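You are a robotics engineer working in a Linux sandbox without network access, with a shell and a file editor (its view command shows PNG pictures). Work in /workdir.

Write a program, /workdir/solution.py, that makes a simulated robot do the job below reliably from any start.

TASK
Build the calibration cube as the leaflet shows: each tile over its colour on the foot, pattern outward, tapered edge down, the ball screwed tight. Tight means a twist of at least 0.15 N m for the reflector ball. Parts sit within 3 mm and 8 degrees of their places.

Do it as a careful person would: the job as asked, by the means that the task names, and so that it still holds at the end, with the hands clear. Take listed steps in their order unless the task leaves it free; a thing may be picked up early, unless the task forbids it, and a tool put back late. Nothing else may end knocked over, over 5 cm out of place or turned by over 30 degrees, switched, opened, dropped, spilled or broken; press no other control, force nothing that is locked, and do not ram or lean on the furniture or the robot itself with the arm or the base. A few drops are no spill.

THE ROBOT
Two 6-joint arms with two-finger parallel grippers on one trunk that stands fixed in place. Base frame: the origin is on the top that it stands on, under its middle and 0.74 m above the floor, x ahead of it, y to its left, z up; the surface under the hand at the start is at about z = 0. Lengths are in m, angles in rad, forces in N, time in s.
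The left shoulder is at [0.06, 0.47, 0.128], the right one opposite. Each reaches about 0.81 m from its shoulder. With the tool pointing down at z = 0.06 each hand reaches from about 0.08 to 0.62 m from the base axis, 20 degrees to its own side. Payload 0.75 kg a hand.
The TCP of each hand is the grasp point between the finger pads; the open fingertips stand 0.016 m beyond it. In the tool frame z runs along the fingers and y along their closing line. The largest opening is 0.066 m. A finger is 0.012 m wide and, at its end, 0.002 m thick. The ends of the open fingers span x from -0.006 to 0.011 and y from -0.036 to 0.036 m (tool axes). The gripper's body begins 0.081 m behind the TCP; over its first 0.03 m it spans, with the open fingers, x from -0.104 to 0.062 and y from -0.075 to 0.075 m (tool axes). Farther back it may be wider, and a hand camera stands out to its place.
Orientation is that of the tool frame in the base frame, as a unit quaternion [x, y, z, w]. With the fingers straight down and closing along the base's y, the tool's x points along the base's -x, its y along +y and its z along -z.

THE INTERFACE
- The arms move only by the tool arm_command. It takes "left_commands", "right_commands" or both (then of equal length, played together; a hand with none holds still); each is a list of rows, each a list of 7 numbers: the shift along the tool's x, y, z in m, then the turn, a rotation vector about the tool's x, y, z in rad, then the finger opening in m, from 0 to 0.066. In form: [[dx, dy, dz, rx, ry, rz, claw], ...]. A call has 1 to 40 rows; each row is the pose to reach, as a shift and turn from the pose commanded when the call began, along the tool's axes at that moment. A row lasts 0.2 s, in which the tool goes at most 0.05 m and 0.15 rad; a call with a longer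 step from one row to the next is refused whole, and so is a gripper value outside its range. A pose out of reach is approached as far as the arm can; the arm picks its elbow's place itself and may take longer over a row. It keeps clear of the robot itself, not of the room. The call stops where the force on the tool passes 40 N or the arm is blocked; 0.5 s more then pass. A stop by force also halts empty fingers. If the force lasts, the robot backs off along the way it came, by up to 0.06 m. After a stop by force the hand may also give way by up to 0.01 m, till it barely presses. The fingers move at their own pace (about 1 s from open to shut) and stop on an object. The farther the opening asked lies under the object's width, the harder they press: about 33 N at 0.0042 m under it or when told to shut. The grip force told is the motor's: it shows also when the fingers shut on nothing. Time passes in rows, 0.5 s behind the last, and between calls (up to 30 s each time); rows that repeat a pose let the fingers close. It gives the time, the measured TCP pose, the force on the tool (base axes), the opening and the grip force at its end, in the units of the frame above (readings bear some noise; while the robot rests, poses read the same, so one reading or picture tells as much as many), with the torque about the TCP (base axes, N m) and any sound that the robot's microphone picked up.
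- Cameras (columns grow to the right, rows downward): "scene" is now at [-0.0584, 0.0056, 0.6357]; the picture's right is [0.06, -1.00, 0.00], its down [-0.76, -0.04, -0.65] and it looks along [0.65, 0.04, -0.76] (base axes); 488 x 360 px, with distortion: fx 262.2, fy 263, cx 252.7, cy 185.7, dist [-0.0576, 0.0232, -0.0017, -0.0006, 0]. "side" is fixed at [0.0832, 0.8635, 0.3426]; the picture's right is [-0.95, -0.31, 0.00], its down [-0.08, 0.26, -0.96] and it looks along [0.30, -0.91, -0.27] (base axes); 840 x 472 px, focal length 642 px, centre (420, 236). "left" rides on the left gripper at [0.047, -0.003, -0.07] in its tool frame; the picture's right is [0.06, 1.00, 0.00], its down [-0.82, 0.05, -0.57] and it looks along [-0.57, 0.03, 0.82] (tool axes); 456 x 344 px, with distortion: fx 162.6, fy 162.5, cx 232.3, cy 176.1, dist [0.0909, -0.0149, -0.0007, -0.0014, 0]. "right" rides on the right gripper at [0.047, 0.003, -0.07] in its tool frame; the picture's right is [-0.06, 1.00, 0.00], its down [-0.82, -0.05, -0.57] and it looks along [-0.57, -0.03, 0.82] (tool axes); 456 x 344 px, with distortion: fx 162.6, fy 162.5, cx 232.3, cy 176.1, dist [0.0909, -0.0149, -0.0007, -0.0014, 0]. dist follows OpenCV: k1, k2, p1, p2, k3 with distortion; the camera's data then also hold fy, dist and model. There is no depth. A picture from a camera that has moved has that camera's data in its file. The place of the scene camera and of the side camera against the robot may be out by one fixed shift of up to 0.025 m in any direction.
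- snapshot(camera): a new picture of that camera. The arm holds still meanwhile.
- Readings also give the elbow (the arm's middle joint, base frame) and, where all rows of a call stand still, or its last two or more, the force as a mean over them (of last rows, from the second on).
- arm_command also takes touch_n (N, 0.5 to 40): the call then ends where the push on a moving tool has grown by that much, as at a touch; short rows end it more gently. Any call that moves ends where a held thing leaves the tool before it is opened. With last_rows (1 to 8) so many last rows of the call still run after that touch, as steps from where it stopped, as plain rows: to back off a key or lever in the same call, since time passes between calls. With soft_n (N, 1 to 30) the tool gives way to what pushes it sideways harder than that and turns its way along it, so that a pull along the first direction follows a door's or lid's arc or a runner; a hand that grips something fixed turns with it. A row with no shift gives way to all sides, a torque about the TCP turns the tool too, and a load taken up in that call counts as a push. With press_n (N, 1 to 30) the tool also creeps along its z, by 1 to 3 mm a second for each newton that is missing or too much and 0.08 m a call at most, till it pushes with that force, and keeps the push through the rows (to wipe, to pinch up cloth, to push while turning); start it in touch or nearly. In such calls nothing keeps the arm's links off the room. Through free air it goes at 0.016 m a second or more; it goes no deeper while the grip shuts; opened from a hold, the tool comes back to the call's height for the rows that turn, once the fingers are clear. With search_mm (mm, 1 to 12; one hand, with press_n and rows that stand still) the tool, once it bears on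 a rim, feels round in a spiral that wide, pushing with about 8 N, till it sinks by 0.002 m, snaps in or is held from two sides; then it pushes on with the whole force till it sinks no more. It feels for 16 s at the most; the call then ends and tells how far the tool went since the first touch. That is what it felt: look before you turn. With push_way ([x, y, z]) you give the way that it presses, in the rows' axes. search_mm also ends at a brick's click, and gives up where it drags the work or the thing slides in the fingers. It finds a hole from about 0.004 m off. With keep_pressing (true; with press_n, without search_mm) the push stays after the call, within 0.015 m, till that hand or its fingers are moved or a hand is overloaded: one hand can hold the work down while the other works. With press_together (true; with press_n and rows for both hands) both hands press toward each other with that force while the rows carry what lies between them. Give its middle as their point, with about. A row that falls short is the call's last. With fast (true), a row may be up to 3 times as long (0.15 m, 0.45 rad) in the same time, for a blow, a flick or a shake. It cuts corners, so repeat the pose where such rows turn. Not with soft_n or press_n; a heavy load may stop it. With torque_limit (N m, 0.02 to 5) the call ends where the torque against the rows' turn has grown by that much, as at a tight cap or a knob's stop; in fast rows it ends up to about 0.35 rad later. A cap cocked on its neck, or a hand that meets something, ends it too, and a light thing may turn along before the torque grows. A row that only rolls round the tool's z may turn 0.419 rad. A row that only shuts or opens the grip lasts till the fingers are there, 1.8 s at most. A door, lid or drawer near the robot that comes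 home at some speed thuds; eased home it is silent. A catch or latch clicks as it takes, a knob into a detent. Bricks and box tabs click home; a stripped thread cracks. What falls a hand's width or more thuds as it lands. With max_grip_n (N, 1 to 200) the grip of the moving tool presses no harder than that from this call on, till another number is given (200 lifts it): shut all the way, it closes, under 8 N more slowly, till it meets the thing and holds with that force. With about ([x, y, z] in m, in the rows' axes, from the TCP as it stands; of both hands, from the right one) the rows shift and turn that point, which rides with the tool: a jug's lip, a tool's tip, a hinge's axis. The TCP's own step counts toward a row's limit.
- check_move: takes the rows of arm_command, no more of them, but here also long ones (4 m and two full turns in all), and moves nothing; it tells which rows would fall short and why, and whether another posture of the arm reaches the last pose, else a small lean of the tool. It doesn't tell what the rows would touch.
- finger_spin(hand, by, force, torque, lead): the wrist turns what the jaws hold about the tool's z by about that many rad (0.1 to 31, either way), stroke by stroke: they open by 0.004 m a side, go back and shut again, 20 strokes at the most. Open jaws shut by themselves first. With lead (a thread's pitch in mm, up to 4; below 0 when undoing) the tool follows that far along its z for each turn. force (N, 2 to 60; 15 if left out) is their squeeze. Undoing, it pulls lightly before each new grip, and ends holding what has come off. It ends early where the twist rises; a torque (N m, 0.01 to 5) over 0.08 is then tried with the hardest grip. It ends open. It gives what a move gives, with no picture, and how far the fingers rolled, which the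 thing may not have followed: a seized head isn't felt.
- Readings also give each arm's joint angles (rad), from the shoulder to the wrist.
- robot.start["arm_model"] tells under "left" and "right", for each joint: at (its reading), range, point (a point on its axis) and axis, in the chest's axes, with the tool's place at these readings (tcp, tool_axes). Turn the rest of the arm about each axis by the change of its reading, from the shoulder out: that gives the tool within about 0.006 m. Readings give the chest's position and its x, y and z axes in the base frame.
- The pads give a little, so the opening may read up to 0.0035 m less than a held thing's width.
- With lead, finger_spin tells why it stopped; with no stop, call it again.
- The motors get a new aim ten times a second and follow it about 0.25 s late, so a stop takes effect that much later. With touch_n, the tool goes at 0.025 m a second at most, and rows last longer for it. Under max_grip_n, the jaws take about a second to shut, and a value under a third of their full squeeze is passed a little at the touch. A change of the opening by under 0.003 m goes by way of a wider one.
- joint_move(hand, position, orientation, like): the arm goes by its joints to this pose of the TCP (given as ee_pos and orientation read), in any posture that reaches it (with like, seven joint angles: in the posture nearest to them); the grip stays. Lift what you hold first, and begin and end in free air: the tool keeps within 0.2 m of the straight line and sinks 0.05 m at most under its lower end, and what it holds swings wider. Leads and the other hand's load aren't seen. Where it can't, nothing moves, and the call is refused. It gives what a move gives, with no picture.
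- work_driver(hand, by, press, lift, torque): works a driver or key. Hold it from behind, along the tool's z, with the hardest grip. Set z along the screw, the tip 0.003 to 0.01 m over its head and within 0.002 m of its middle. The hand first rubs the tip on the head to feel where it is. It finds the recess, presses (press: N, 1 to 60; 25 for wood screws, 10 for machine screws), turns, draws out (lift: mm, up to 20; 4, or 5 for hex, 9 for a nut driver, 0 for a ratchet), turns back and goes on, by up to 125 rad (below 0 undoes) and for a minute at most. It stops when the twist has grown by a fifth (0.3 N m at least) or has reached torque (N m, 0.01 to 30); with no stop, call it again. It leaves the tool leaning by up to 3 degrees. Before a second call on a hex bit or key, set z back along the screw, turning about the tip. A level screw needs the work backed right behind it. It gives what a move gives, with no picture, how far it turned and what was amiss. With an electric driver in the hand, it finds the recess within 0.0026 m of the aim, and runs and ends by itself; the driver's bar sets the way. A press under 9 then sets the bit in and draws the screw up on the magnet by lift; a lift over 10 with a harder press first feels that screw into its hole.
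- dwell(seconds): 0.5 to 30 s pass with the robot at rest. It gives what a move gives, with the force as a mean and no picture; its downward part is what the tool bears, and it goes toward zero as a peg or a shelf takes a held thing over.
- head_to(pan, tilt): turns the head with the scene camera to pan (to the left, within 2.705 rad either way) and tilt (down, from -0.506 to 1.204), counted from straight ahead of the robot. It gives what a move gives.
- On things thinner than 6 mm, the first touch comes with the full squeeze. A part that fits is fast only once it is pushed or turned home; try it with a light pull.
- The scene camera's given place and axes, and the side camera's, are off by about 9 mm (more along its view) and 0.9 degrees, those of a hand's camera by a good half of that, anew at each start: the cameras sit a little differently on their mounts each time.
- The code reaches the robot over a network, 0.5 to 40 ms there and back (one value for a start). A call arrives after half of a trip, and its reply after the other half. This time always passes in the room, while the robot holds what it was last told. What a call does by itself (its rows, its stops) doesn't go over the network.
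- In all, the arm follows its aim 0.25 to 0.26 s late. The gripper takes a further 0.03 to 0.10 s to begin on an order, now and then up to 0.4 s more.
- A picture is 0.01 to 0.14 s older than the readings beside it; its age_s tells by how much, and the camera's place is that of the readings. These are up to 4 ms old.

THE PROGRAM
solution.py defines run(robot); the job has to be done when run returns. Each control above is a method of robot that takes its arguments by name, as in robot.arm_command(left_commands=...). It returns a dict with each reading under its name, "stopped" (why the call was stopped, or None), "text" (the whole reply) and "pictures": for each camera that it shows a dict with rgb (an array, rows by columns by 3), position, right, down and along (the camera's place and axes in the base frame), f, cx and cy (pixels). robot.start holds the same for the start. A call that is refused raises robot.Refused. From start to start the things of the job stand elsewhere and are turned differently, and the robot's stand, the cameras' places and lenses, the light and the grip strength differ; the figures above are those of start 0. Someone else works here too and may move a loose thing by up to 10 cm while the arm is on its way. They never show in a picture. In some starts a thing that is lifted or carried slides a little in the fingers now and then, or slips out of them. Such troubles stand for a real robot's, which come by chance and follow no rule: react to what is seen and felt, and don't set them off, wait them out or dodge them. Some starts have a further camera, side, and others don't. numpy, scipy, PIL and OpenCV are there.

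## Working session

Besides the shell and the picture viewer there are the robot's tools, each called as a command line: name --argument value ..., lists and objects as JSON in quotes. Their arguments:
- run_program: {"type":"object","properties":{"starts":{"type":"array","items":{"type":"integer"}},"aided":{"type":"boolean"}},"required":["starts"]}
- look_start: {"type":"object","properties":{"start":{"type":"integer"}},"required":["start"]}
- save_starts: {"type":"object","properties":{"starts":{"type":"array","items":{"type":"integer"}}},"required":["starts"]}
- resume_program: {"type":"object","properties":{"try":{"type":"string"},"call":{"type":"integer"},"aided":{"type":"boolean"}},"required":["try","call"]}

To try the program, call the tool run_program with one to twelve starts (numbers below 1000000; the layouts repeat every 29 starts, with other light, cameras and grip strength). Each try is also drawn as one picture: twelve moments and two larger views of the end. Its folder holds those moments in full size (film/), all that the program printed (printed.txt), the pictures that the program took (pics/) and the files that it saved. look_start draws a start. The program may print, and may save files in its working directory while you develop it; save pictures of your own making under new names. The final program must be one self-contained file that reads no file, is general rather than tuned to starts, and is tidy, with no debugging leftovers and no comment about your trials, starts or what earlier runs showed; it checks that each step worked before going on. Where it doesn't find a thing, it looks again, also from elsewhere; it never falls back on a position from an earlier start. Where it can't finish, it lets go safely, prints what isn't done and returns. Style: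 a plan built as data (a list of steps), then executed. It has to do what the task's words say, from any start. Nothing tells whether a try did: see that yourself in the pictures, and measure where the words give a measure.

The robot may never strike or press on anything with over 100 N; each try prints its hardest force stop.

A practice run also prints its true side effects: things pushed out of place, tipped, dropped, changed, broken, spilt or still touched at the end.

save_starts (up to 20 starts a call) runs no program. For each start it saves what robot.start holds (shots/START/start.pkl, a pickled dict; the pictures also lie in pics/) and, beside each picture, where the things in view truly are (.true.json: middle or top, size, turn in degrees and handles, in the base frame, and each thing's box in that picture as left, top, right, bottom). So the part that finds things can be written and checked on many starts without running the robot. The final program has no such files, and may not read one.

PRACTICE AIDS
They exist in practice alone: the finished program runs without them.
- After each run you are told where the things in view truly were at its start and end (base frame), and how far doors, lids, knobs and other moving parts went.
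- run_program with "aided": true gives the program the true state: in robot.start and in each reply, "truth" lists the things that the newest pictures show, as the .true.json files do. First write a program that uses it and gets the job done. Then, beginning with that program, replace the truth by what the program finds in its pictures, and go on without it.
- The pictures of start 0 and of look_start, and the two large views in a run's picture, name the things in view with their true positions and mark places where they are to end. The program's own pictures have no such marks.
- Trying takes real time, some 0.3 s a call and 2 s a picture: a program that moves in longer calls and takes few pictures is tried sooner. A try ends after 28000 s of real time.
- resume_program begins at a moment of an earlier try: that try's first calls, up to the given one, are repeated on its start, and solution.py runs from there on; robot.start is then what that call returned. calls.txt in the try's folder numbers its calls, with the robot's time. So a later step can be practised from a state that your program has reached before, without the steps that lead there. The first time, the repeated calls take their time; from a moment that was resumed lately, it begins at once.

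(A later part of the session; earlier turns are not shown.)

```bash
cd /workdir; ls; wc -l src/*.py; cat dev/mk.sh; cat dev/resume.sh; cat dev/dbg.py
```

```text
__pycache__
dev
pics
runs
shots
solution.py
src
src_old
src_v024
start0
view
   86 src/10_geometry.py
  193 src/20_edges.py
   98 src/25_search.py
  112 src/30_models.py
  257 src/40_arm.py
   92 src/50_parts.py
  255 src/60_world.py
  525 src/70_job.py
   34 src/80_plan.py
 1652 total
#!/bin/bash
# build solution.py from src + debug helpers + an experiment
cd /workdir; cat src/[1-9]*.py dev/dbg.py "$@" > solution.py; python3 -m py_compile solution.py
#!/bin/bash
# dev/resume.sh RUN STEP [extra.py]: builds solution.py to resume from the first time that step began
cd /workdir; f=$(ls runs/$1/step$2_*.pkl | sort -t_ -k3 -n | head -1); [ -n "$PK" ] && f=$PK
python3 - "$f" $2 <<'P' > view/_res.py
import sys,base64
print(f"\nimport base64 as _b\n_d=_pk.loads(_b.b64decode({base64.b64encode(open(sys.argv[1],'rb').read())!r}))\nRESUME=_d['state']; _S['calls']=_d['calls']; PLAN[:]=PLAN[{sys.argv[2]}:]")
P
dev/mk.sh view/_res.py "${@:3}"; echo $f

import pickle as _pk, time as _time, traceback as _tb
np.set_printoptions(precision=1, suppress=True, linewidth=250)
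_S=dict(n=0,calls=0,name='',truth={},clock=0,job=None); _LOG=open('log.txt','w',buffering=1)
def log(*a): print(f"[{_S['calls']:4d} {_S['clock']:5.0f}]",*a,file=_LOG)
def mmdeg(v): return np.r_[v[:3]*1000,np.degrees(v[3:6])]
def pp(T): return None if T is None else mmdeg(as_step(T))
class _Robot:
    def __init__(s,r): s._r=r; s.start=r.start; s.Refused=r.Refused; s.seen(r.start)
    def seen(s,r):
        for t in r.get('truth') or []:
            old=_S['truth'].get(t['name']); _S['truth'][t['name']]=t
            if old is None or norm(np.array(old['centre'])-t['centre'])>.0025 or abs(old['tilt']-t['tilt'])>3: log('      TRUTH',t['name'],t['centre'],'yaw',t['yaw'],'tilt',t['tilt'])
            else: _S['truth'][t['name']]=old
    def __getattr__(s,name):
        def call(**k):
            r=getattr(s._r,name)(**k); _S['calls']+=1; _S['clock']=r.get('clock',_S['clock']); s.seen(r)
            heard=[l for l in r['text'].split('\n') if 'heard' in l or 'sound' in l]
            heard+=[l for l in r['text'].split('\n') if 'out of reach' in l]
            if r.get('stopped') or heard: log('   !!',name,r.get('stopped'),heard)
            if name=='snapshot':
                p=dict(r['pictures'][k['camera']]); _S['n']+=1; _S['name']=f"s{_S['n']:03d}"
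                cv2.imwrite(_S['name']+'.jpg',np.asarray(p.pop('rgb'))[...,::-1],[cv2.IMWRITE_JPEG_QUALITY,97,cv2.IMWRITE_JPEG_SAMPLING_FACTOR,cv2.IMWRITE_JPEG_SAMPLING_FACTOR_444])
                _pk.dump(dict(pic=p,truth=r.get('truth'),state=_state(_S['job']),camera=k['camera'],calls=_S['calls']),open(_S['name']+'.pkl','wb'))
            return r
        return call
def _state(J):
    A=lambda a:{k:(v.name if k=='held' and v else vars(v) if k=='grasp' and v else v) for k,v in vars(a).items() if k not in('robot','reply')}
    names={id(m):n for n,m in dict(TRUNK=TRUNK,ARM_BASE=ARM_BASE,LEAFLET=LEAFLET,HOLDER=HOLDER).items()}
    return dict(arms=[A(a) for a in J.arms],parts={n:dict(pose=p.pose,slot=p.slot,near_seat=p.near_seat,built=p.built,seat=p.seat) for n,p in J.parts.items()},foot=J.foot,play=J.play,eye=J.eye,fixtures=[(names[id(m)],T) for m,T in J.fixtures])
def _restore(J,st):
    J.foot,J.play,J.eye=st['foot'],st['play'],st['eye']; J.fixtures=[(globals()[n],T) for n,T in st['fixtures']]
    for n,d in st['parts'].items(): vars(J.parts[n]).update(d)
    for a,d in zip(J.arms,st['arms']): vars(a).update(d); a.held=J.parts.get(d['held']); a.grasp=Grasp(**d['grasp']) if d.get('grasp') else None
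def overlay(pic,scene,count):
    im=(255*(pic.rgb[...,::-1]/255)**0.7).astype(np.uint8)
    for k in range(count):
        P,n,at,ok=trace(pic,scene,k,3)
        uv=pic.project(carry(scene[k][1],P)); m=np.abs((uv*n).sum(1)-at)
        for p,o,e in zip(uv,ok,m):
            cv2.circle(im,tuple(int(round(c*16)) for c in p),14,(0,255,0) if o and e<1.3 else (0,0,255) if not o else (255,0,255),-1,cv2.LINE_AA,4)
    cv2.imwrite('o'+_S['name'][1:]+'.jpg',im,[1,80])
_fit=fit; _Q=[0]
def fit(views,prior,*a,**k):
    r=_fit(views,prior,*a,**k)
    if not _Q[0]:
        overlay(*views(r.x)[-1])
        log('     fit',_S['name'],*[f'{a}/{b}' for a,b in zip(r.agreeing,r.expected)],*[mmdeg(r.x[i:i+6]) for i in range(0,len(r.x)-5,6)])
    return r
_measure=World.measure
def measure(s,arm,part,picture,guesses,*a,**k):
    _Q[0]=1
    try: share,T=_measure(s,arm,part,picture,guesses,*a,**k)
    finally: _Q[0]=0
    if T is not None:
        v=inv(arm.camera); overlay(picture,[(part.with_holder(T)+s.beside(arm,part),v@T),arm.fingers(),*((m,v@p) for m,p in s.cube()+s.around(part))],1)
    log('     measure',_S['name'],part.name,len(guesses),round(share,2),*([] if T is None else [mmdeg(gap(guesses[0],T)),'mid',carry(T,part.middle)*1000,'tilt',round(tilt_of(T)/DEG)]))
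    return share,T
World.measure=measure
def _hook(cls,name,after=None,before=None):
    f=getattr(cls,name)
    def g(s,*a,**k):
        if before: log(name,*before(s,*a,**k))
        try: r=f(s,*a,**k)
        except Trouble as e: log('  TROUBLE in',name,e); raise
        if after: log(' ',name,*after(r,s,*a,**k))
        return r
    setattr(cls,name,g); return f,g
def _F(a): r=a.reply; return ['F',r[a.side+'_wrist_force'],'Mz',r[a.side+'_torque'][2],'w',round(a.width*1000,1)]
_hook(Job,'bring',lambda r,s,arm,spin,h,nudge=(0,0),free=True:[round(h*1000,1),'' if free else 'guided','seen',mmdeg(r),*_F(arm)])
_G=lambda g:g and ['passing'*g.passing,'cost',round(g.cost,1),pp(g.tool),'lean',round(tilt_of(g.tool@inv(DOWN))/DEG)]
_hook(Job,'choose',lambda r,s,p:[p.name,r[0].side,*_G(r[1]),'slant',round(tilt_of(p.pose@r[1].tool@DOWN)/DEG)])
_hook(Job,'candidates',lambda r,s,p,*a,**k:[p.name,*[f'{carry(T,p.middle)*1000}t{tilt_of(T)/DEG:.0f}' for T in r[:4]]])
_hook(Job,'find_foot',lambda r,s,*a:[pp(r)])
_hook(Job,'best_meeting',lambda r,s,a,p,g:[pp(r),*_G(g)])
_hook(Job,'way_round',lambda r,s,*a:[pp(r)])
_hook(Job,'identify',lambda r,s,*a:[r])
_hook(Job,'check_hold',lambda r,s,a:[r,pp(a.grasp.tool)])
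_hook(Job,'hand_over',lambda r,s,a:[r.side])
_hook(Job,'set_down',lambda r,s,a:[])
_hook(Job,'calibrate',lambda r,s,a:[a.side,'bias',a.bias[:6]/DEG,a.bias[6:]*1000,'foot',pp(s.foot)])
_hook(Job,'settle',lambda r,s,a,T:[mmdeg(as_step(inv(T)@a.tool))])
_hook(Job,'take',lambda r,s,a,p,g:[p.name,*_F(a)])
_hook(Job,'standing_out',lambda r,s,*a:[r])
_hook(Job,'is_seated',lambda r,s,p:[p.name,r])
_hook(Job,'follow_ball',lambda r,s,a,p:[round(p.seat[2,3]*1000,1),'foot',pp(s.foot)])
_hook(Job,'travel',lambda r,s,a,q:[a.side,np.round(a.aim/DEG)])
_hook(Job,'recover',None,lambda s:[])
_hook(Arm,'roll',lambda r,a,ang,*x,**k:[round(ang,2),'J6',round(a.joints[5],3),'lag',round((a.aim[5]-a.joints[5])*1000),'z',round(a.tool[2,3]*1000,1),*_F(a)])
def _step(k,title,action):
    def go(J,*a):
        log('=====',k,title); _pk.dump(dict(state=_state(J),calls=_S['calls']),open(f'step{k}_{_S["calls"]}.pkl','wb')); return action(J,*a)
    return go
PLAN[:]=[(t,_step(k,t,f),*a) for k,(t,f,*a) in enumerate(PLAN)]
_init=Job.__init__
RESUME=None
def _new(s,robot):
    _init(s,robot); _S['job']=s
    if RESUME: 
        _restore(s,RESUME)
        for a in s.arms: a.note(robot.start)
Job.__init__=_new
_run=run
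def run(robot):
    try: _run(_Robot(robot))
    except Exception: log(_tb.format_exc()); raise
    log('END cpu',_time.process_time())
```

```bash
cd /workdir; cat src/10_geometry.py src/20_edges.py src/25_search.py
```

```text
from contextlib import suppress
from dataclasses import dataclass, field, replace
from functools import lru_cache
from itertools import product

import cv2
import numpy as np
from scipy.spatial import ConvexHull
from scipy.spatial.transform import Rotation

MM = 0.001
DEG = np.pi / 180
QUARTER = np.pi / 2
STILL = np.eye(4)


# ---------------------------------------------------------------- poses (4 x 4 matrices)

def pose(place=(0, 0, 0), axes=np.eye(3)):
    T = np.eye(4)
    T[:3, :3], T[:3, 3] = axes, place
    return T


def step(v):
    """The pose of a shift and a rotation vector."""
    return pose(v[:3], cv2.Rodrigues(np.array(v[3:6], float))[0])


def as_step(T):
    return np.r_[T[:3, 3], Rotation.from_matrix(T[:3, :3]).as_rotvec()]


def shift(x=0.0, y=0.0, z=0.0):
    return pose((x, y, z))


def turn(x=0.0, y=0.0, z=0.0):
    return step((0, 0, 0, x, y, z))


def inv(T):
    return pose(-T[:3, :3].T @ T[:3, 3], T[:3, :3].T)


def carry(T, points):
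    return np.asarray(points) @ T[:3, :3].T + T[:3, 3]


def gap(start, end):
    """The shift and the turn, both in the base's axes, from one pose to another."""
    return np.r_[end[:3, 3] - start[:3, 3], cv2.Rodrigues(end[:3, :3] @ start[:3, :3].T)[0].ravel()]


def nudged(T, v):
    """The pose after a shift and a turn on the spot, both in the base's axes."""
    return pose(T[:3, 3] + v[:3], turn(*v[3:6])[:3, :3] @ T[:3, :3])


REVERSED = turn(z=np.pi)


def yaw_of(T):
    return np.arctan2(T[1, 0] - T[0, 1], T[0, 0] + T[1, 1])


def tilt_of(T):
    return np.arccos(np.clip(T[2, 2], -1, 1))


def upright(T):
    """The pose set flat on the table."""
    return shift(*T[:2, 3]) @ turn(z=yaw_of(T))


def wrap(angle, period=2 * np.pi):
    return (angle + period / 2) % period - period / 2


def spread(place, angle):
    """Standard deviations of a step, from mm and degrees (one number or three of each)."""
    return np.r_[np.ones(3) * place * MM, np.ones(3) * angle * DEG]


def norm(v):
    return float(np.linalg.norm(v))


# ---------------------------------------------------------------- pictures and model fitting

PAINT = {"wood": (200, 170, 118), "white": (195, 197, 197), "black": (45, 45, 47),
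         "red": (185, 55, 52), "green": (55, 138, 74), "blue": (56, 88, 168),
         "yellow": (205, 168, 35), "holder": (170, 125, 85), "ball": (150, 160, 175)}


class Picture:
    """A camera's picture, freed of lens distortion and enlarged twice."""

    def __init__(self, data):
        raw = np.asarray(data["rgb"], np.float32)
        lens = np.array([[data["f"], 0, data["cx"]], [0, data.get("fy", data["f"]), data["cy"]], [0, 0, 1]])
        self.f, self.centre = 2 * data["f"], np.array([2 * data["cx"] + 0.5, 2 * data["cy"] + 0.5])
        ideal = np.array([[self.f, 0, self.centre[0]], [0, self.f, self.centre[1]], [0, 0, 1]])
        height, width = raw.shape[:2]
        u, v = cv2.initUndistortRectifyMap(lens, np.array(data.get("dist", np.zeros(5)), float), None, ideal,
                                           (2 * width, 2 * height), cv2.CV_32FC1)
        self.rgb = cv2.remap(raw, u, v, cv2.INTER_CUBIC, borderMode=cv2.BORDER_REPLICATE).clip(0, 255)
        self.valid = (u > 1) & (u < width - 2) & (v > 1) & (v < height - 2)
        axes = np.array([data["right"], data["down"], data["along"]], float).T
        self.stated = pose(data["position"], Rotation.from_matrix(axes).as_matrix())
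        self.wood, self.open = wood_of(self), self.valid.astype(np.float32)

    def project(self, points):
        return self.centre + self.f * points[..., :2] / np.maximum(points[..., 2:], 1e-3)

    def rays(self, pixels):
        flat = (np.asarray(pixels, float) - self.centre) / self.f
        return np.concatenate([flat, np.ones_like(flat[..., :1])], -1)

    def shows(self, pixels):
        u, v = np.round(pixels).astype(int).T
        height, width = self.valid.shape
        return (u >= 0) & (u < width) & (v >= 0) & (v < height) & self.valid[v.clip(0, height - 1), u.clip(0, width - 1)]

    def sample(self, pixels):
        return cv2.remap(self.rgb, pixels.astype(np.float32), None, cv2.INTER_LINEAR, borderMode=cv2.BORDER_REPLICATE)

    def cover(self, model, T):
        """Leaves out of all searching what this model, posed in the camera, hides."""
        for solid in model:
            pixels = self.project(carry(T, solid.corners)).clip(-5000, 5000)
            cv2.fillConvexPoly(self.open, cv2.convexHull(pixels.astype(np.int32)), 0)


class Solid:
    """A convex piece of a model. Without a paint it only hides what lies behind it."""

    def __init__(self, corners, paint=None, traced=True):
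        self.corners, self.paint, self.traced = np.array(corners, float), paint, traced and paint is not None
        planes = ConvexHull(self.corners).equations
        self.planes = planes[np.unique(planes.round(6), axis=0, return_index=True)[1]]
        self.middle = self.corners.mean(0)
        self.radius = np.linalg.norm(self.corners - self.middle, axis=1).max()

    def moved(self, T):
        return Solid(carry(T, self.corners), self.paint, self.traced)


def cast(scene, rays):
    """Depth and colour of the first solid along each ray; a scene lists (model, pose in the camera)."""
    depth = np.full(len(rays), np.inf)
    colour = np.tile(np.array(PAINT["wood"], float), (len(rays), 1))
    length = np.linalg.norm(rays, axis=1)
    for model, T in scene:
        eye, ways = inv(T)[:3, 3], rays @ T[:3, :3]
        for solid in model:
            to = solid.middle - eye
            near = np.flatnonzero(to @ to - (ways @ to / length) ** 2 < solid.radius ** 2)
            if not len(near):
                continue
            slope = ways[near] @ solid.planes[:, :3].T
            at = -(solid.planes[:, :3] @ eye + solid.planes[:, 3]) / np.where(slope == 0, 1e-12, slope)
            enter, leave = np.where(slope < 0, at, 0).max(1), np.where(slope >= 0, at, np.inf).min(1)
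            hit = (enter < leave) & (enter < depth[near])
            depth[near[hit]] = enter[hit]
            colour[near[hit]] = PAINT.get(solid.paint, np.nan)
    return depth, colour


def outline(picture, model, T, spacing):
    """Points along the outlines of a model's solids, with their outward normals in the picture."""
    points, normals, colours = [np.zeros((0, 3))], [np.zeros((0, 2))], [np.zeros((0, 3))]
    for solid in model:
        seen = carry(T, solid.corners)
        if not solid.traced or seen[:, 2].min() < 5 * MM:
            continue
        pixels = picture.project(seen)
        ring = cv2.convexHull(pixels.astype(np.float32), returnPoints=False).ravel()
        for a, b in zip(ring, np.roll(ring, -1)):
            side = pixels[b] - pixels[a]
            length = np.hypot(*side)
            if length < 1.5:
                continue
            count = min(max(int(length / spacing), 1), 200)
            share = (np.arange(count)[:, None] + 0.5) / count
            share = share * seen[a, 2] / (share * seen[a, 2] + (1 - share) * seen[b, 2])
            points.append(solid.corners[a] + share * (solid.corners[b] - solid.corners[a]))
            normals.append(np.tile([side[1] / length, -side[0] / length], (count, 1)))
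            colours.append(np.tile(PAINT[solid.paint], (count, 1)))
    return np.vstack(points), np.vstack(normals), np.vstack(colours)


def trace(picture, scene, index, reach, spacing=4.0):
    """Looks for the visible edges of one model of a scene, up to `reach` pixels from where they should be.

    Gives the model's points, the normals, each edge's place along its normal, and whether it was found.
    """
    model, T = scene[index]
    points, normals, own = outline(picture, model, T, spacing)
    seen = carry(T, points)
    pixels = picture.project(seen)
    keep = picture.shows(pixels - 4 * normals) & picture.shows(pixels + 4 * normals)
    points, normals, own, seen, pixels = (a[keep] for a in (points, normals, own, seen, pixels))
    if not len(points):
        return points, normals, np.zeros(0), np.zeros(0, bool)
    along = normals[:, ::-1] * [1, -1]
    probes = [pixels + a * normals + b * along for a, b in ((-0.3, 0), (-3, 0), (0.6, 0), (3.5, 0), (2, 2.5), (2, -2.5))]
    depth, colour = cast(scene, picture.rays(np.vstack(probes)))
    depth, colour = depth.reshape(6, -1), colour.reshape(6, -1, 3)
    beyond = picture.sample((pixels + (reach + 3) * normals)[None])[0] / picture.wood * PAINT["wood"]
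    hue = beyond / (beyond.sum(1, keepdims=True) + 1) - np.divide(PAINT["wood"], sum(PAINT["wood"]))
    off_table = np.isinf(depth[2]) & (np.linalg.norm(hue, axis=1) > 0.06) & (np.linalg.norm(beyond - own, axis=1) > 50)
    contrast = np.where(off_table[:, None], beyond, colour[2]) - own
    keep = ((colour[:2] == own).all((0, 2)) & (colour[3:] == colour[2]).all((0, 2))
            & (depth[2] > seen[:, 2] - 1.5 * MM) & (np.linalg.norm(contrast, axis=1) > 50))
    points, normals, pixels, along, contrast = (a[keep] for a in (points, normals, pixels, along, contrast))
    if not len(points):
        return points, normals, np.zeros(0), np.zeros(0, bool)
    offsets = np.arange(-reach - 3, reach + 4)
    line = pixels[:, None] + offsets[:, None] * normals[:, None]
    profile = sum(picture.sample(line + b * along[:, None]) for b in (-1.5, 0, 1.5)) / 3
    size = np.linalg.norm(contrast, axis=1)
    profile = np.einsum("ijk,ik->ij", profile, contrast / size[:, None])
    rise = profile[:, 4:] + profile[:, 3:-1] - profile[:, 1:-3] - profile[:, :-4]
    offsets, rows = offsets[2:-2], np.arange(len(points))
    peaks = (rise[:, 1:-1] >= rise[:, :-2]) & (rise[:, 1:-1] > rise[:, 2:])
    merit = peaks * np.minimum(rise[:, 1:-1], size[:, None]) / (1 + (offsets[1:-1] / reach) ** 2)
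    best = merit.argmax(1) + 1
    before, top, after = rise[rows, best - 1], rise[rows, best], rise[rows, best + 1]
    found = peaks[rows, best - 1] & (top > 0.16 * size)
    fine = offsets[best] + 0.5 * (after - before) / np.maximum(2 * top - before - after, 1e-6)
    return points, normals, np.einsum("ij,ij->i", pixels, normals) + np.where(found, fine, 0), found


@dataclass
class Fit:
    """The parameters that fit best, and for each fitted model how many of its edge points agree."""
    x: np.ndarray
    error: np.ndarray
    agreeing: list = field(default_factory=list)
    expected: list = field(default_factory=list)
    rms: float = 0.0

    def share(self, k=0):
        return self.agreeing[k] / max(self.expected[k], 1)

    def good(self, k=0, share=0.7, points=25):
        return self.share(k) >= share and self.agreeing[k] >= points


def fit(views, prior, reaches=(14, 7, 3), start=None):
    """Fits parameters x, of standard deviations `prior` about zero, so that models lie on their edges.

    views(x) lists (picture, scene, number of leading models of that scene that are fitted).
    """
    x = np.zeros(len(prior)) if start is None else np.array(start, float)
    prior = np.r_[prior, 0.3]
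    x = np.r_[x, 0.0]                   # the last parameter is the blur's spread of bright over dark, in pixels
    for reach in reaches:
        edges = [(v, k, *trace(picture, scene, k, reach, 4.0 if reach < 10 else 6.0))
                 for v, (picture, scene, count) in enumerate(views(x[:-1])) for k in range(count)]
        found = np.concatenate([edge[5] for edge in edges])

        def misses(x):
            shown = views(x[:-1])
            return np.concatenate([np.einsum("ij,ij->i", shown[v][0].project(carry(shown[v][1][k][1], points)), normals) - at
                                   for v, k, points, normals, at, _ in edges]) + x[-1]

        slopes = np.array([misses(x + d) - misses(x) for d in np.diag(prior * 1e-3)]).T * 1e3
        for scale in np.geomspace(max(reach * 0.7, 1.2), max(reach * 0.2, 0.7), 6):
            miss = misses(x)
            weight = found / (1 + (miss / scale) ** 2) ** 2 / scale ** 2
            certainty = slopes.T @ (slopes * weight[:, None]) + np.eye(len(x))
            x = x - prior * np.linalg.solve(certainty, slopes.T @ (weight * miss) + x / prior)
    miss = misses(x)
    agree = found & (np.abs(miss) < 1.3)
    parts = np.split(agree, np.cumsum([len(edge[5]) for edge in edges])[:-1])
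    return Fit(x[:-1], (prior * np.sqrt(np.diag(np.linalg.inv(certainty))))[:-1], [int(p.sum()) for p in parts],
               [len(p) for p in parts], float(np.sqrt(np.mean(miss[agree] ** 2))) if agree.any() else 0.0)


# ---------------------------------------------------------------- searching a whole picture

TONES = np.array([[1, 0, -1], [0.6, -1.2, 0.6], [0.2, 0.2, 0.2]], np.float32).T


def wood_of(picture):
    """The colour that the table has in this picture."""
    rgb = picture.rgb[::4, ::4][picture.valid[::4, ::4]]
    red, green, blue = rgb.T
    wooden = (red > 70) & (green < red) & (green > 0.7 * red) & (blue < 0.85 * green) & (blue > 0.45 * green)
    return np.median(rgb[wooden], axis=0) if wooden.any() else np.array(PAINT["wood"], np.float32)


def unlikeness(picture, scenes, corners):
    """By how much the hues and shades of each scene differ from the picture's, within the outline of some points."""
    ring = cv2.convexHull(picture.project(corners).clip(0, 1000).astype(np.int32))
    left, top, width, height = cv2.boundingRect(ring)
    pixels = np.stack(np.meshgrid(np.arange(left - 3, left + width + 3), np.arange(top - 3, top + height + 3)), -1)
    inside = cv2.fillConvexPoly(np.zeros(pixels.shape[:2], np.uint8), ring - pixels[0, 0].astype(np.int32), 1) > 0

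    def features(rgb):
        light = rgb[inside].sum(1, keepdims=True) + 30
        return np.c_[rgb[inside] / light @ TONES[:, :2], 0.5 * light / light.mean()]

    seen = features(picture.sample(pixels) / picture.wood * PAINT["wood"])
    drawn = (np.nan_to_num(cast(scene, picture.rays(pixels).reshape(-1, 3))[1], nan=100) for scene in scenes)
    return np.array([norm(features(cv2.GaussianBlur(colour.reshape(*inside.shape, 3), (0, 0), 1.5)) - seen)
                     for colour in drawn]) / np.sqrt(inside.sum())


def discount(picture, model, T):
    """Leaves out of all searching where a model, posed in the camera, shows as it should."""
    corners = picture.project(carry(T, np.vstack([solid.corners for solid in model])))
    (left, top), (right, bottom) = np.clip([corners.min(0), corners.max(0)], 0, picture.valid.shape[::-1]).astype(int)
    pixels = np.stack(np.meshgrid(np.arange(left, right), np.arange(top, bottom)), -1)
    if not pixels.size:
        return
    depth, drawn = cast([(model, T)], picture.rays(pixels).reshape(-1, 3))
    seen = picture.rgb[top:bottom, left:right] / picture.wood * PAINT["wood"]
    drawn, near = drawn.reshape(seen.shape), np.ones((7, 7))
    low, high = cv2.erode(np.nan_to_num(drawn, nan=0), near), cv2.dilate(np.nan_to_num(drawn, nan=255), near)
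    shade = np.clip(seen.sum(2) / high.sum(2), 0.6, 1)[..., None]
    usual = ((seen > shade * low - 30) & (seen < shade * high + 45)).all(2)
    picture.open[top:bottom, left:right] *= ~(usual & np.isfinite(depth).reshape(usual.shape))


def match(picture, camera, model, poses, reach):
    """Slides renderings of a model over the table, up to `reach` from each pose; gives (likeness, pose) of each."""
    eye, view, wood = camera[:3, 3], inv(camera), np.array(PAINT["wood"], np.float32)
    corners = np.vstack([solid.corners for solid in model if solid.paint])
    size = np.ptp(corners, axis=0).max()
    cell, anchor = size / 28, carry(poses[0], (corners.min(0) + corners.max(0)) / 2)
    ways = np.array([carry(T, corners) for T in poses]) - eye
    if ways[..., 2].max() > -0.02 or norm(anchor - eye) > 2.6 * (eye[2] - anchor[2]):
        return []
    shadow = eye + ways * (anchor[2] - eye[2]) / ways[..., 2:] - anchor
    half, slide = int(np.abs(shadow).max() / cell) + 4, int(reach / cell) + 1
    ticks = np.arange(-half - slide, half + slide + 1) * cell
    rays = carry(view, anchor + np.stack(np.broadcast_arrays(ticks[:, None], ticks, 0.0), -1))
    pixels = picture.project(rays)
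    shown = cv2.remap(picture.open, pixels.astype(np.float32), None, cv2.INTER_NEAREST)[..., None]
    seen = cv2.GaussianBlur(((picture.sample(pixels) / picture.wood - 1) * wood * shown) @ TONES, (0, 0), 0.8)
    energy = (seen ** 2).sum(2)
    if (energy > 50 ** 2).sum() < 20:
        return []
    rays = rays[slide:-slide, slide:-slide]
    blur = np.hypot(0.8, 1.6 * norm(anchor - eye) / picture.f / cell)
    found = []
    for T in poses:
        colour = cast([(model, view @ T)], (rays / rays[..., 2:]).reshape(-1, 3))[1].reshape(rays.shape).astype(np.float32)
        drawn = np.nan_to_num(colour - wood) @ TONES
        around = cv2.dilate(drawn.any(2).astype(np.float32), np.ones((7, 7))) * ~np.isnan(colour[..., 0])
        drawn = cv2.GaussianBlur(drawn, (0, 0), blur)
        likeness = 2 * cv2.matchTemplate(seen, drawn, cv2.TM_CCORR) / (
            (drawn ** 2).sum() + cv2.matchTemplate(energy, around, cv2.TM_CCORR) + 1)
        x, y = np.unravel_index(likeness.argmax(), likeness.shape)
        found.append((float(likeness[x, y]), shift((x - slide) * cell, (y - slide) * cell) @ T))
    return found


def search(picture, camera, model, rests, period, centre, reach, allowed=lambda T: True):
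    """Where a model lies on the table within `reach` of a place: (likeness, pose), the likeliest first."""
    count = int(reach / (0.125 * camera[2, 3])) + 1
    ticks = (2 * np.arange(count) + 1 - count) * reach / count
    middle = np.mean([solid.middle for solid in model], axis=0)
    found = []
    for x, y, rest in product(ticks + centre[0], ticks + centre[1], rests):
        rest = shift(*-carry(rest, middle)[:2]) @ rest
        poses = [shift(x, y) @ turn(z=yaw) @ rest for yaw in np.arange(0, period - DEG, 18 * DEG)]
        found += sorted(match(picture, camera, model, poses, reach / count), key=lambda f: -f[0])[:2]
    found = sorted((f for f in found if allowed(f[1])), key=lambda f: -f[0])[:5]
    for k, (_, T) in enumerate(found):
        at = shift(*carry(T, middle))
        poses = [at @ turn(z=yaw * DEG) @ inv(at) @ T for yaw in (0, -4, 4, -8, 8, -12, 12)]
        found[k] = max(match(picture, camera, model, poses, 0.012), key=lambda f: f[0], default=(0, T))
    return sorted(found, key=lambda f: -f[0])
```

```bash
cd /workdir; cat src/30_models.py src/40_arm.py
```

```text
# ---------------------------------------------------------------- shapes (sizes in mm)

def box(x, y, z, paint=None, traced=True):
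    return Solid(np.array(list(product(x, y, z))) * MM, paint, traced)


def cylinder(radius, z, paint=None, sides=24):
    around = np.arange(sides) * 2 * np.pi / sides
    return Solid(np.array([(radius * np.cos(a), radius * np.sin(a), c) for a in around for c in z]) * MM, paint)


def joined(*solids, paint=None):
    return Solid(np.vstack([solid.corners for solid in solids]), paint)


COLOURS = ("blue", "yellow", "red", "green")        # anticlockwise round the foot, from its x axis


def foot_model():
    top, ink = 14, (14, 14.02)
    model = [box((-65, 65), (-65, 65), (top - 0.02, top), "white", traced=False),
             box((-64.9, 64.9), (-64.9, 64.9), (0, top - 0.1)), cylinder(20, (top, 19)), cylinder(14, (19, 60)),
             box((-8, 8), (-8, 8), (60, 69)), cylinder(3.3, (69, 139), sides=8)]
    for k, colour in enumerate(COLOURS):
        model.append(box((39, 59.8), (-26, 26), ink, colour).moved(turn(z=k * QUARTER)))
    for x, y, side in product((-46.8, 46.8), (-46.8, 46.8), (-13, 13)):
        model.append(box((x, x + side), (y, y + side), ink, "black"))
    return model


def frame_model():
    post = [((22.1, 29.3), (22.1, 29.3)), ((27.3, 29.3), (18.6, 22.1)), ((18.6, 22.1), (27.3, 29.3)),
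            ((20.7, 22.7), (18.6, 22.1)), ((18.6, 22.1), (20.7, 22.7))]
    quarter = [box(x, y, (6, 56), "black") for x, y in post] + [box((8.4, 29.3), (-29.3, 29.3), (0, 6), "black")]
    return [solid.moved(turn(z=k * QUARTER)) for k in range(4) for solid in quarter]


def lid_model():
    return [box((-29.3, 29.3), (-29.3, 29.3), (4, 9), "black"), box((-19.7, 19.7), (-19.7, 19.7), (0, 4), "black"),
            cylinder(11, (9, 19), "black")]


def ball_model():
    k = np.arange(200) + 0.5
    up, around = 1 - k / 100, k * np.pi * (3 - np.sqrt(5))
    globe = np.c_[np.sqrt(1 - up ** 2) * np.cos(around), np.sqrt(1 - up ** 2) * np.sin(around), up]
    return [Solid((globe * 12.6 + [0, 0, 25.5]) * MM, "ball"),
            joined(cylinder(10.9, (0.4, 11)), cylinder(5, (0, 14)), paint="black")]


def tile_model(colour):
    """A tile standing on its tapered edge, with its pattern toward +x."""
    return [joined(box((-2, 2), (-21.5, 21.5), (2.3, 50)), box((-0.8, 0.8), (-20.4, 20.4), (0, 1)), paint=colour),
            box((2, 2.02), (-18.1, 18.1), (3.4, 39.6), "white"), box((2.02, 2.04), (-14.8, 14.8), (6.7, 36.3), "black"),
            box((2.04, 2.06), (-10.5, 10.5), (11, 32))]


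@lru_cache(maxsize=32)
def finger_model(opening):
    """The ends of the two fingers in the tool frame, with the rest of them as mere cover."""
    ends = np.array([(8.92, -0.1, 16), (-0.89, -0.1, 16), (8.92, 1.68, 16), (-0.89, 1.68, 16)])
    roots = np.array([(15.1, 2.9, -14), (-11.68, 2.9, -14), (15.1, 14.45, -14), (-11.68, 14.45, -14)])
    link = np.array([(x, y, z) for x, z in ((17, -30), (34, -45), (2, -45), (27, -58)) for y in (6, 30)])
    pieces = [(np.r_[ends, roots], "black"), (np.r_[roots + [0, 0, 0.1], ends + 2.2 * (roots - ends)], None), (link, None)]
    return [Solid((corners * MM + [0, opening / 2, 0]) * [1, side, 1], paint) for side in (-1, 1) for corners, paint in pieces]


FOOT, FRAME, LID, BALL = foot_model(), frame_model(), lid_model(), ball_model()
TILES = {colour: tile_model(colour) for colour in COLOURS}
UPENDED = shift(z=0.05) @ turn(x=np.pi)     # a tile end for end
PITCH = 0.066                           # from one slot of the tiles' holder to the next
HOLDER = [box((side * 2.3, side * 22), (-36, 36), (-6, 12), "holder", traced=False) for side in (-1, 1)]   # round one tile
LEAFLET = [joined(box((0, 30), (-210, 210), (0, 0.1)), box((26, 30), (-210, 210), (49.9, 50)), paint="white"),
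           joined(box((26, 193), (-209, 209), (0, 50)), box((137, 140), (-210, 210), (264, 265)))]
PALM = [box((-104, 65), (-78, 78), (-160, -81)), box((25, 72), (-25, 25), (-95, -50)), cylinder(50, (-250, -160), sides=8)]
TRUNK = [cylinder(58, (0, 50), sides=12), cylinder(42, (50, 130), sides=12),
         joined(cylinder(32, (110, 120), sides=8), cylinder(28, (400, 410), sides=8).moved(shift(-0.12)))]
ARM_BASE = [cylinder(115, (0, 22), sides=12), cylinder(82, (22, 180), sides=12)]


# ---------------------------------------------------------------- room between things

def skin(model, spacing=0.01):
    """Points all over the surface of a model."""
    points = []
    for solid in model:
        for a, b, c in solid.corners[ConvexHull(solid.corners).simplices]:
            n = int(max(norm(b - a), norm(c - b), norm(a - c)) / spacing) + 1
            points += [a + (i * (b - a) + j * (c - a)) / n for i in range(n + 1) for j in range(n + 1 - i)]
    points = np.array(points)
    return points[np.unique((points / spacing * 2).round(), axis=0, return_index=True)[1]]


@lru_cache(maxsize=16)
def hand_skin(opening):
    fingers = finger_model(opening)
    return np.vstack([skin(PALM, 0.02), skin(fingers), *(solid.corners for solid in fingers)])


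def clearances(points, scene, enough=0.03):
    """How near the points come to each model of a scene, and to the table; `enough` at the most."""
    found = []
    for model, T in scene:
        local, least = carry(inv(T), points), enough
        corners = np.vstack([solid.corners for solid in model])
        local = local[((local > corners.min(0) - enough) & (local < corners.max(0) + enough)).all(1)]
        for solid in model if len(local) else ():
            least = min(least, (local @ solid.planes[:, :3].T + solid.planes[:, 3]).max(1).min())
        found.append(least)
    return np.array([*found, min(points[:, 2].min(), enough)])


# ---------------------------------------------------------------- the arms

UP = np.array([0.0, 0.0, 1.0])
DOWN = turn(y=np.pi)                    # fingers straight down, camera on the robot's side
WIDE = 0.066
PAD = shift(0.004, 0, 0.014)            # where the fingertips pinch, in the tool frame
MOUNT = {"left": step(np.r_[np.array([48, -2.7, -70]) * MM, np.array([-28.08, -26.46, 83.6]) * DEG]),
         "right": step(np.r_[np.array([48, 2.7, -70]) * MM, np.array([-26.88, -28.55, 90.18]) * DEG])}
DEAD_BAND = np.array([3.5, 14, -8, 3, 3, 3]) * 1e-3       # of each joint, from its friction (rad)
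SHAKE = (2, 1.3, 2.2, 2, 2, 2), (0.32, 0.8, 1.2, 0.8, 0.8, 0.8)    # a glide's first and last shake, in dead bands
JOINTS = [0, 1, 3, 4, 5, 6]
FOLDED = np.array([-0.18, -0.28, 1.83, 0, 1.6, -0.18])      # the left arm's posture out of the way
WRIST = (0, 0, -0.2)


class Trouble(Exception):
    """A step did not work."""


class Arm:
    """One arm with its gripper and camera. It learns from its pictures how far its readings are out."""

    def __init__(self, robot, side):
        self.robot, self.side = robot, side
        model = robot.start["arm_model"][side]
        chest = pose(robot.start["chest position"], np.array(robot.start["chest axes"]).T)
        self.zero, self.limits = np.array(model["at"])[JOINTS], np.array(model["range"])[JOINTS]
        self.points = carry(chest, model["point"])[JOINTS]
        self.axes = np.array(model["axis"])[JOINTS] @ chest[:3, :3].T
        self.axes /= np.linalg.norm(self.axes, axis=1)[:, None]
        self.home = chest @ pose(model["tcp"], Rotation.from_matrix(np.array(model["tool_axes"]).T).as_matrix())
        self.shoulder = self.points[1]
        self.mount = MOUNT[side]
        self.bias = np.zeros(9)         # an offset of each joint, then a shift of the whole arm
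        self.doubt = np.diag(np.r_[np.array([0.7, 0.7, 0.7, 2.5, 2.5, 3]) * DEG, np.array([8, 8, 4]) * MM] ** 2)
        self.opening, self.calibrated = WIDE, False
        self.held, self.grasp = None, None
        self.parked = FOLDED * [np.sign(self.shoulder[1]), 1, 1, 1, 1, np.sign(self.shoulder[1])]
        self.note(robot.start)
        self.aim, self.slack = self.joints, 6.0

    def forward(self, joints):
        """The tool's pose as the motors read it, and its Jacobian."""
        T, points, axes = np.eye(4), [], []
        for point, axis, angle in zip(self.points, self.axes, joints - self.zero):
            points.append(T[:3, :3] @ point + T[:3, 3])
            axes.append(T[:3, :3] @ axis)
            spin = cv2.Rodrigues(axis * angle)[0]
            T = T @ pose(point - spin @ point, spin)
        T = T @ self.home
        return T, np.vstack([np.cross(axes, T[:3, 3] - points).T, np.transpose(axes)])

    def tool_at(self, joints):
        return shift(*self.bias[6:]) @ self.forward(joints + self.bias[:6])[0]

    @property
    def tool(self):
        return self.tool_at(self.joints)

    @property
    def camera(self):
        return self.tool @ self.mount

    @property
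    def is_parked(self):
        return norm(self.aim - self.parked) < 0.01

    @property
    def hold(self):
        """The pose of the held part in the tool frame."""
        return inv(self.grasp.tool)

    @hold.setter
    def hold(self, T):
        self.grasp = replace(self.grasp, tool=inv(T))

    @property
    def has_lost(self):
        return self.held is not None and self.width < self.grasp.width - 0.008

    def learn(self, tool):
        """Takes in a sighting of the tool's true pose (a Kalman filter)."""
        self.doubt = self.doubt + np.diag(np.r_[np.full(6, 0.03 * DEG), np.full(3, 0.4 * MM)] ** 2)
        slopes = np.c_[self.forward(self.joints + self.bias[:6])[1], np.eye(6)[:, :3]]
        gain = self.doubt @ slopes.T @ np.linalg.inv(slopes @ self.doubt @ slopes.T + np.diag(spread(0.25, 0.12) ** 2))
        self.bias = self.bias + gain @ gap(self.tool, tool)
        self.doubt = self.doubt - gain @ slopes @ self.doubt

    def solve(self, read, joints):
        """Joint angles near the given ones at which the motors read this pose, or None."""
        for _ in range(25):
            T, jacobian = self.forward(joints)
            miss = gap(T, read)
            if norm(miss) < 1e-6:
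                return joints
            change = np.linalg.solve(jacobian.T @ jacobian + 1e-6 * np.eye(6), jacobian.T @ miss)
            joints = joints + change / max(1, 2 * np.abs(change).max())
        return None

    def posture(self, tool, near=None):
        """Elbow-up joint angles that truly give this tool pose, or None."""
        tool = shift(*-self.bias[6:]) @ tool
        wrist = carry(tool, WRIST) - self.shoulder
        if not 0.15 < norm(wrist) < 0.608:
            return None
        if near is None:
            was = carry(self.home, WRIST) - self.shoulder
            swing = wrap(np.arctan2(wrist[1], wrist[0]) - np.arctan2(was[1], was[0])) * np.sign(self.axes[0, 2])
            seed = np.array([self.zero[0] + swing, 0.2, 1.4, 0, 1.5, 0])
            seed[5] = as_step(inv(self.forward(seed)[0]) @ tool)[3:] @ self.home[:3, :3].T @ self.axes[5]
        joints = self.solve(tool, seed if near is None else near + self.bias[:6])
        if joints is None:
            return None
        joints = joints - self.bias[:6]
        if near is None:
            joints[3:] = wrap(joints[3:] * [1, -1, 1] + [np.pi, 0, np.pi] if wrap(joints[4]) < 0 else joints[3:])
        inside = (joints > self.limits[:, 0] + 0.02) & (joints < self.limits[:, 1] - 0.02)
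        return joints if inside.all() and abs(joints[3]) < 2.7 and joints[4] > 0.15 else None

    def line(self, joints, target):
        """Postures along a straight line of the tool, or None."""
        start = self.tool_at(joints)
        way = gap(start, target)
        count = int(max(norm(way[:3]) / 0.02, norm(way[3:]) / 0.2)) + 1
        path = []
        for part in np.outer(np.arange(1, count + 1) / count, way):
            joints = self.posture(nudged(start, part), joints)
            if joints is None:
                return None
            path.append(joints)
        return path

    def strain(self, joints):
        """How near a posture is to the arm's limits: 0 if it is far from them."""
        stretch = norm(carry(self.forward(joints)[0], WRIST) - self.shoulder)
        over = [(stretch - 0.55) / 0.022, (0.22 - stretch) / 0.03, (abs(joints[5]) - 2.3) / 0.25, (abs(joints[3]) - 1.2) / 0.3,
                (0.6 - joints[4]) / 0.2, (joints[4] - 1.9) / 0.12]
        return float((np.maximum(over, 0) ** 2).sum())

    def ways_out(self, joints):
        """Ever safer ways to leave a posture: at once, upward, and upward and then folded."""
        tool = self.tool_at(joints)
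        inward = (self.shoulder - tool[:3, 3])[:2] / norm((self.shoulder - tool[:3, 3])[:2])
        raised = (self.posture(shift(*inward * pull, max(0.23 - tool[2, 3], 0.02)) @ tool, joints) for pull in (0, 0.03, 0.06, 0.1))
        up = [posture for posture in raised if posture is not None][:1]
        return [[], up, [*up, np.r_[joints[0], FOLDED[1:5], joints[5]]]]

    def shape(self, joints):
        """Points on the hand and on what it holds."""
        points = hand_skin(self.grasp.width if self.held else self.opening)
        if self.held:
            points = np.vstack([points, carry(self.hold, self.held.skin)])
        return carry(self.tool_at(joints), points)

    def bulk(self):
        """The hand and what it holds, as a scene."""
        hand = PALM + finger_model(self.grasp.width if self.held else self.opening), self.tool
        return [hand, (self.held.model, self.tool @ self.hold)] if self.held else [hand]

    def note(self, reply):
        side = self.side
        read = pose(reply[side + "_ee_pos"], Rotation.from_quat(reply[side + "_orientation"]).as_matrix())
        joints = np.array(reply[side + "_joint angles"])[JOINTS]
        solved = self.solve(read, joints)
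        self.joints = joints if solved is None else solved
        self.width, self.reply = reply[side + "_width"], reply

    def command(self, rows, aim, **options):
        """One call of the arm that is to end at this aim; tells why it stopped, if it did."""
        rows = [[*map(float, row), self.opening] for row in rows]
        self.note(self.robot.arm_command(**{self.side + "_commands": rows}, **options))
        stopped = self.reply["stopped"] or ("short of its aim" if "out of reach" in self.reply["text"] else None)
        if stopped:
            self.aim, self.slack = self.joints, 6.0
        else:
            self.aim, self.slack = aim, min(self.slack + 0.05 + (np.abs(aim - self.aim)[:5].max() / 0.15) ** 2, 6.0)
        if self.has_lost:
            raise Trouble(f"the {self.held.name} slipped out of the fingers")
        return stopped

    def send(self, path, **options):
        """Runs the aim through these postures, one a row."""
        for first in range(0, len(path), 40):
            part, origin = path[first:first + 40], inv(self.forward(self.aim)[0])
            stopped = self.command([as_step(origin @ self.forward(joints)[0]) for joints in part], part[-1], **options)
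            if stopped:
                raise Trouble(f"the {self.side} arm was {stopped}")

    def roll(self, angle, pace=0.4, rest=0, **options):
        """Turns the tool about its own axis by less than half a turn, and then keeps still for some rows."""
        count = int(abs(angle) / pace) + 1
        rows = [(0, 0, 0, 0, 0, angle * min(k / count, 1)) for k in range(1, count + rest + 1)]
        return self.command(rows, self.aim + np.eye(6)[5] * angle * np.sign(self.axes[5] @ self.home[:3, 2]), **options)

    def follow(self, postures, pace=0.03, **options):
        """Moves through the postures, by at most `pace` a row."""
        path = []
        for start, end in zip([self.aim, *postures], postures):
            speed = self.forward((start + end) / 2)[1] @ (end - start)
            count = int(max(norm(speed[:3]) / pace, norm(speed[3:]) / 0.11, np.abs(end - start).max() / 0.11)) + 1
            path += list(np.linspace(start, end, count + 1)[1:])
        self.send(path, **options)

    def way_to(self, target, start=None):
        path = self.line(self.aim if start is None else start, target)
        if path is None:
            raise Trouble(f"the {self.side} arm cannot reach {target[:3, 3].round(3)}")
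        return path

    def go(self, target, **options):
        """Moves the tool along a straight line."""
        self.follow(self.way_to(target), **options)

    def glide(self, target, free=True, back=UP):
        """Moves a short way precisely: a fading shake of the aim keeps the joints from sticking.

        In free air it always comes from the side `back`, so that friction acts the same way each time. What is
        then left between the aim and the joints is sag, and the aim is corrected for it.
        """
        start, rise = self.aim, []
        if free and gap(target, self.tool_at(self.aim))[:3] @ back < 0.006:
            rise = self.way_to(shift(*0.014 * back) @ target)
            start, rise = self.way_to(shift(*0.01 * back) @ target, rise[-1])[-1], rise + 2 * rise[-1:]
        postures = np.array([start, *self.way_to(target, start)])
        count = max(12, 5 * len(postures) - 5)
        shares = np.r_[np.arange(1, count + 1) / count, np.ones(4)] * (len(postures) - 1)
        path = np.transpose([np.interp(shares, range(len(postures)), joint) for joint in postures.T])
        path += np.linspace(*SHAKE, len(path)) * DEAD_BAND * (-1) ** np.arange(len(path))[::-1, None]
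        self.send([*rise, *path, postures[-1]])
        if free:
            self.slack = self.slack / (self.slack + 1)
            self.aim = self.aim + self.slack * (self.joints - self.aim)

    def grip(self, opening, **options):
        self.opening = float(np.clip(opening, 0, WIDE))
        self.send([self.aim], **options)

    def look(self):
        picture = Picture(self.robot.snapshot(camera=self.side)["pictures"][self.side])
        picture.cover(*self.fingers())
        if self.held:
            picture.cover(self.held.model, inv(self.mount) @ self.hold)
        return picture

    def fingers(self):
        """The fingers as the hand's camera sees them."""
        return finger_model(round(self.width, 4)), inv(self.mount)

    def find_mount(self, pictures):
        """Finds where the camera sits on the hand from how it sees the open fingers."""
        fingers, mount = self.fingers()[0], MOUNT[self.side]
        result = fit(lambda x: [(picture, [(fingers, inv(mount @ step(x)))], 1) for picture in pictures],
                     spread((4, 4, 6), 0.5), (40, 25, 14, 7, 3))
        if sum(result.agreeing) > 0.6 * sum(result.expected):
            self.mount = mount @ step(result.x)
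```

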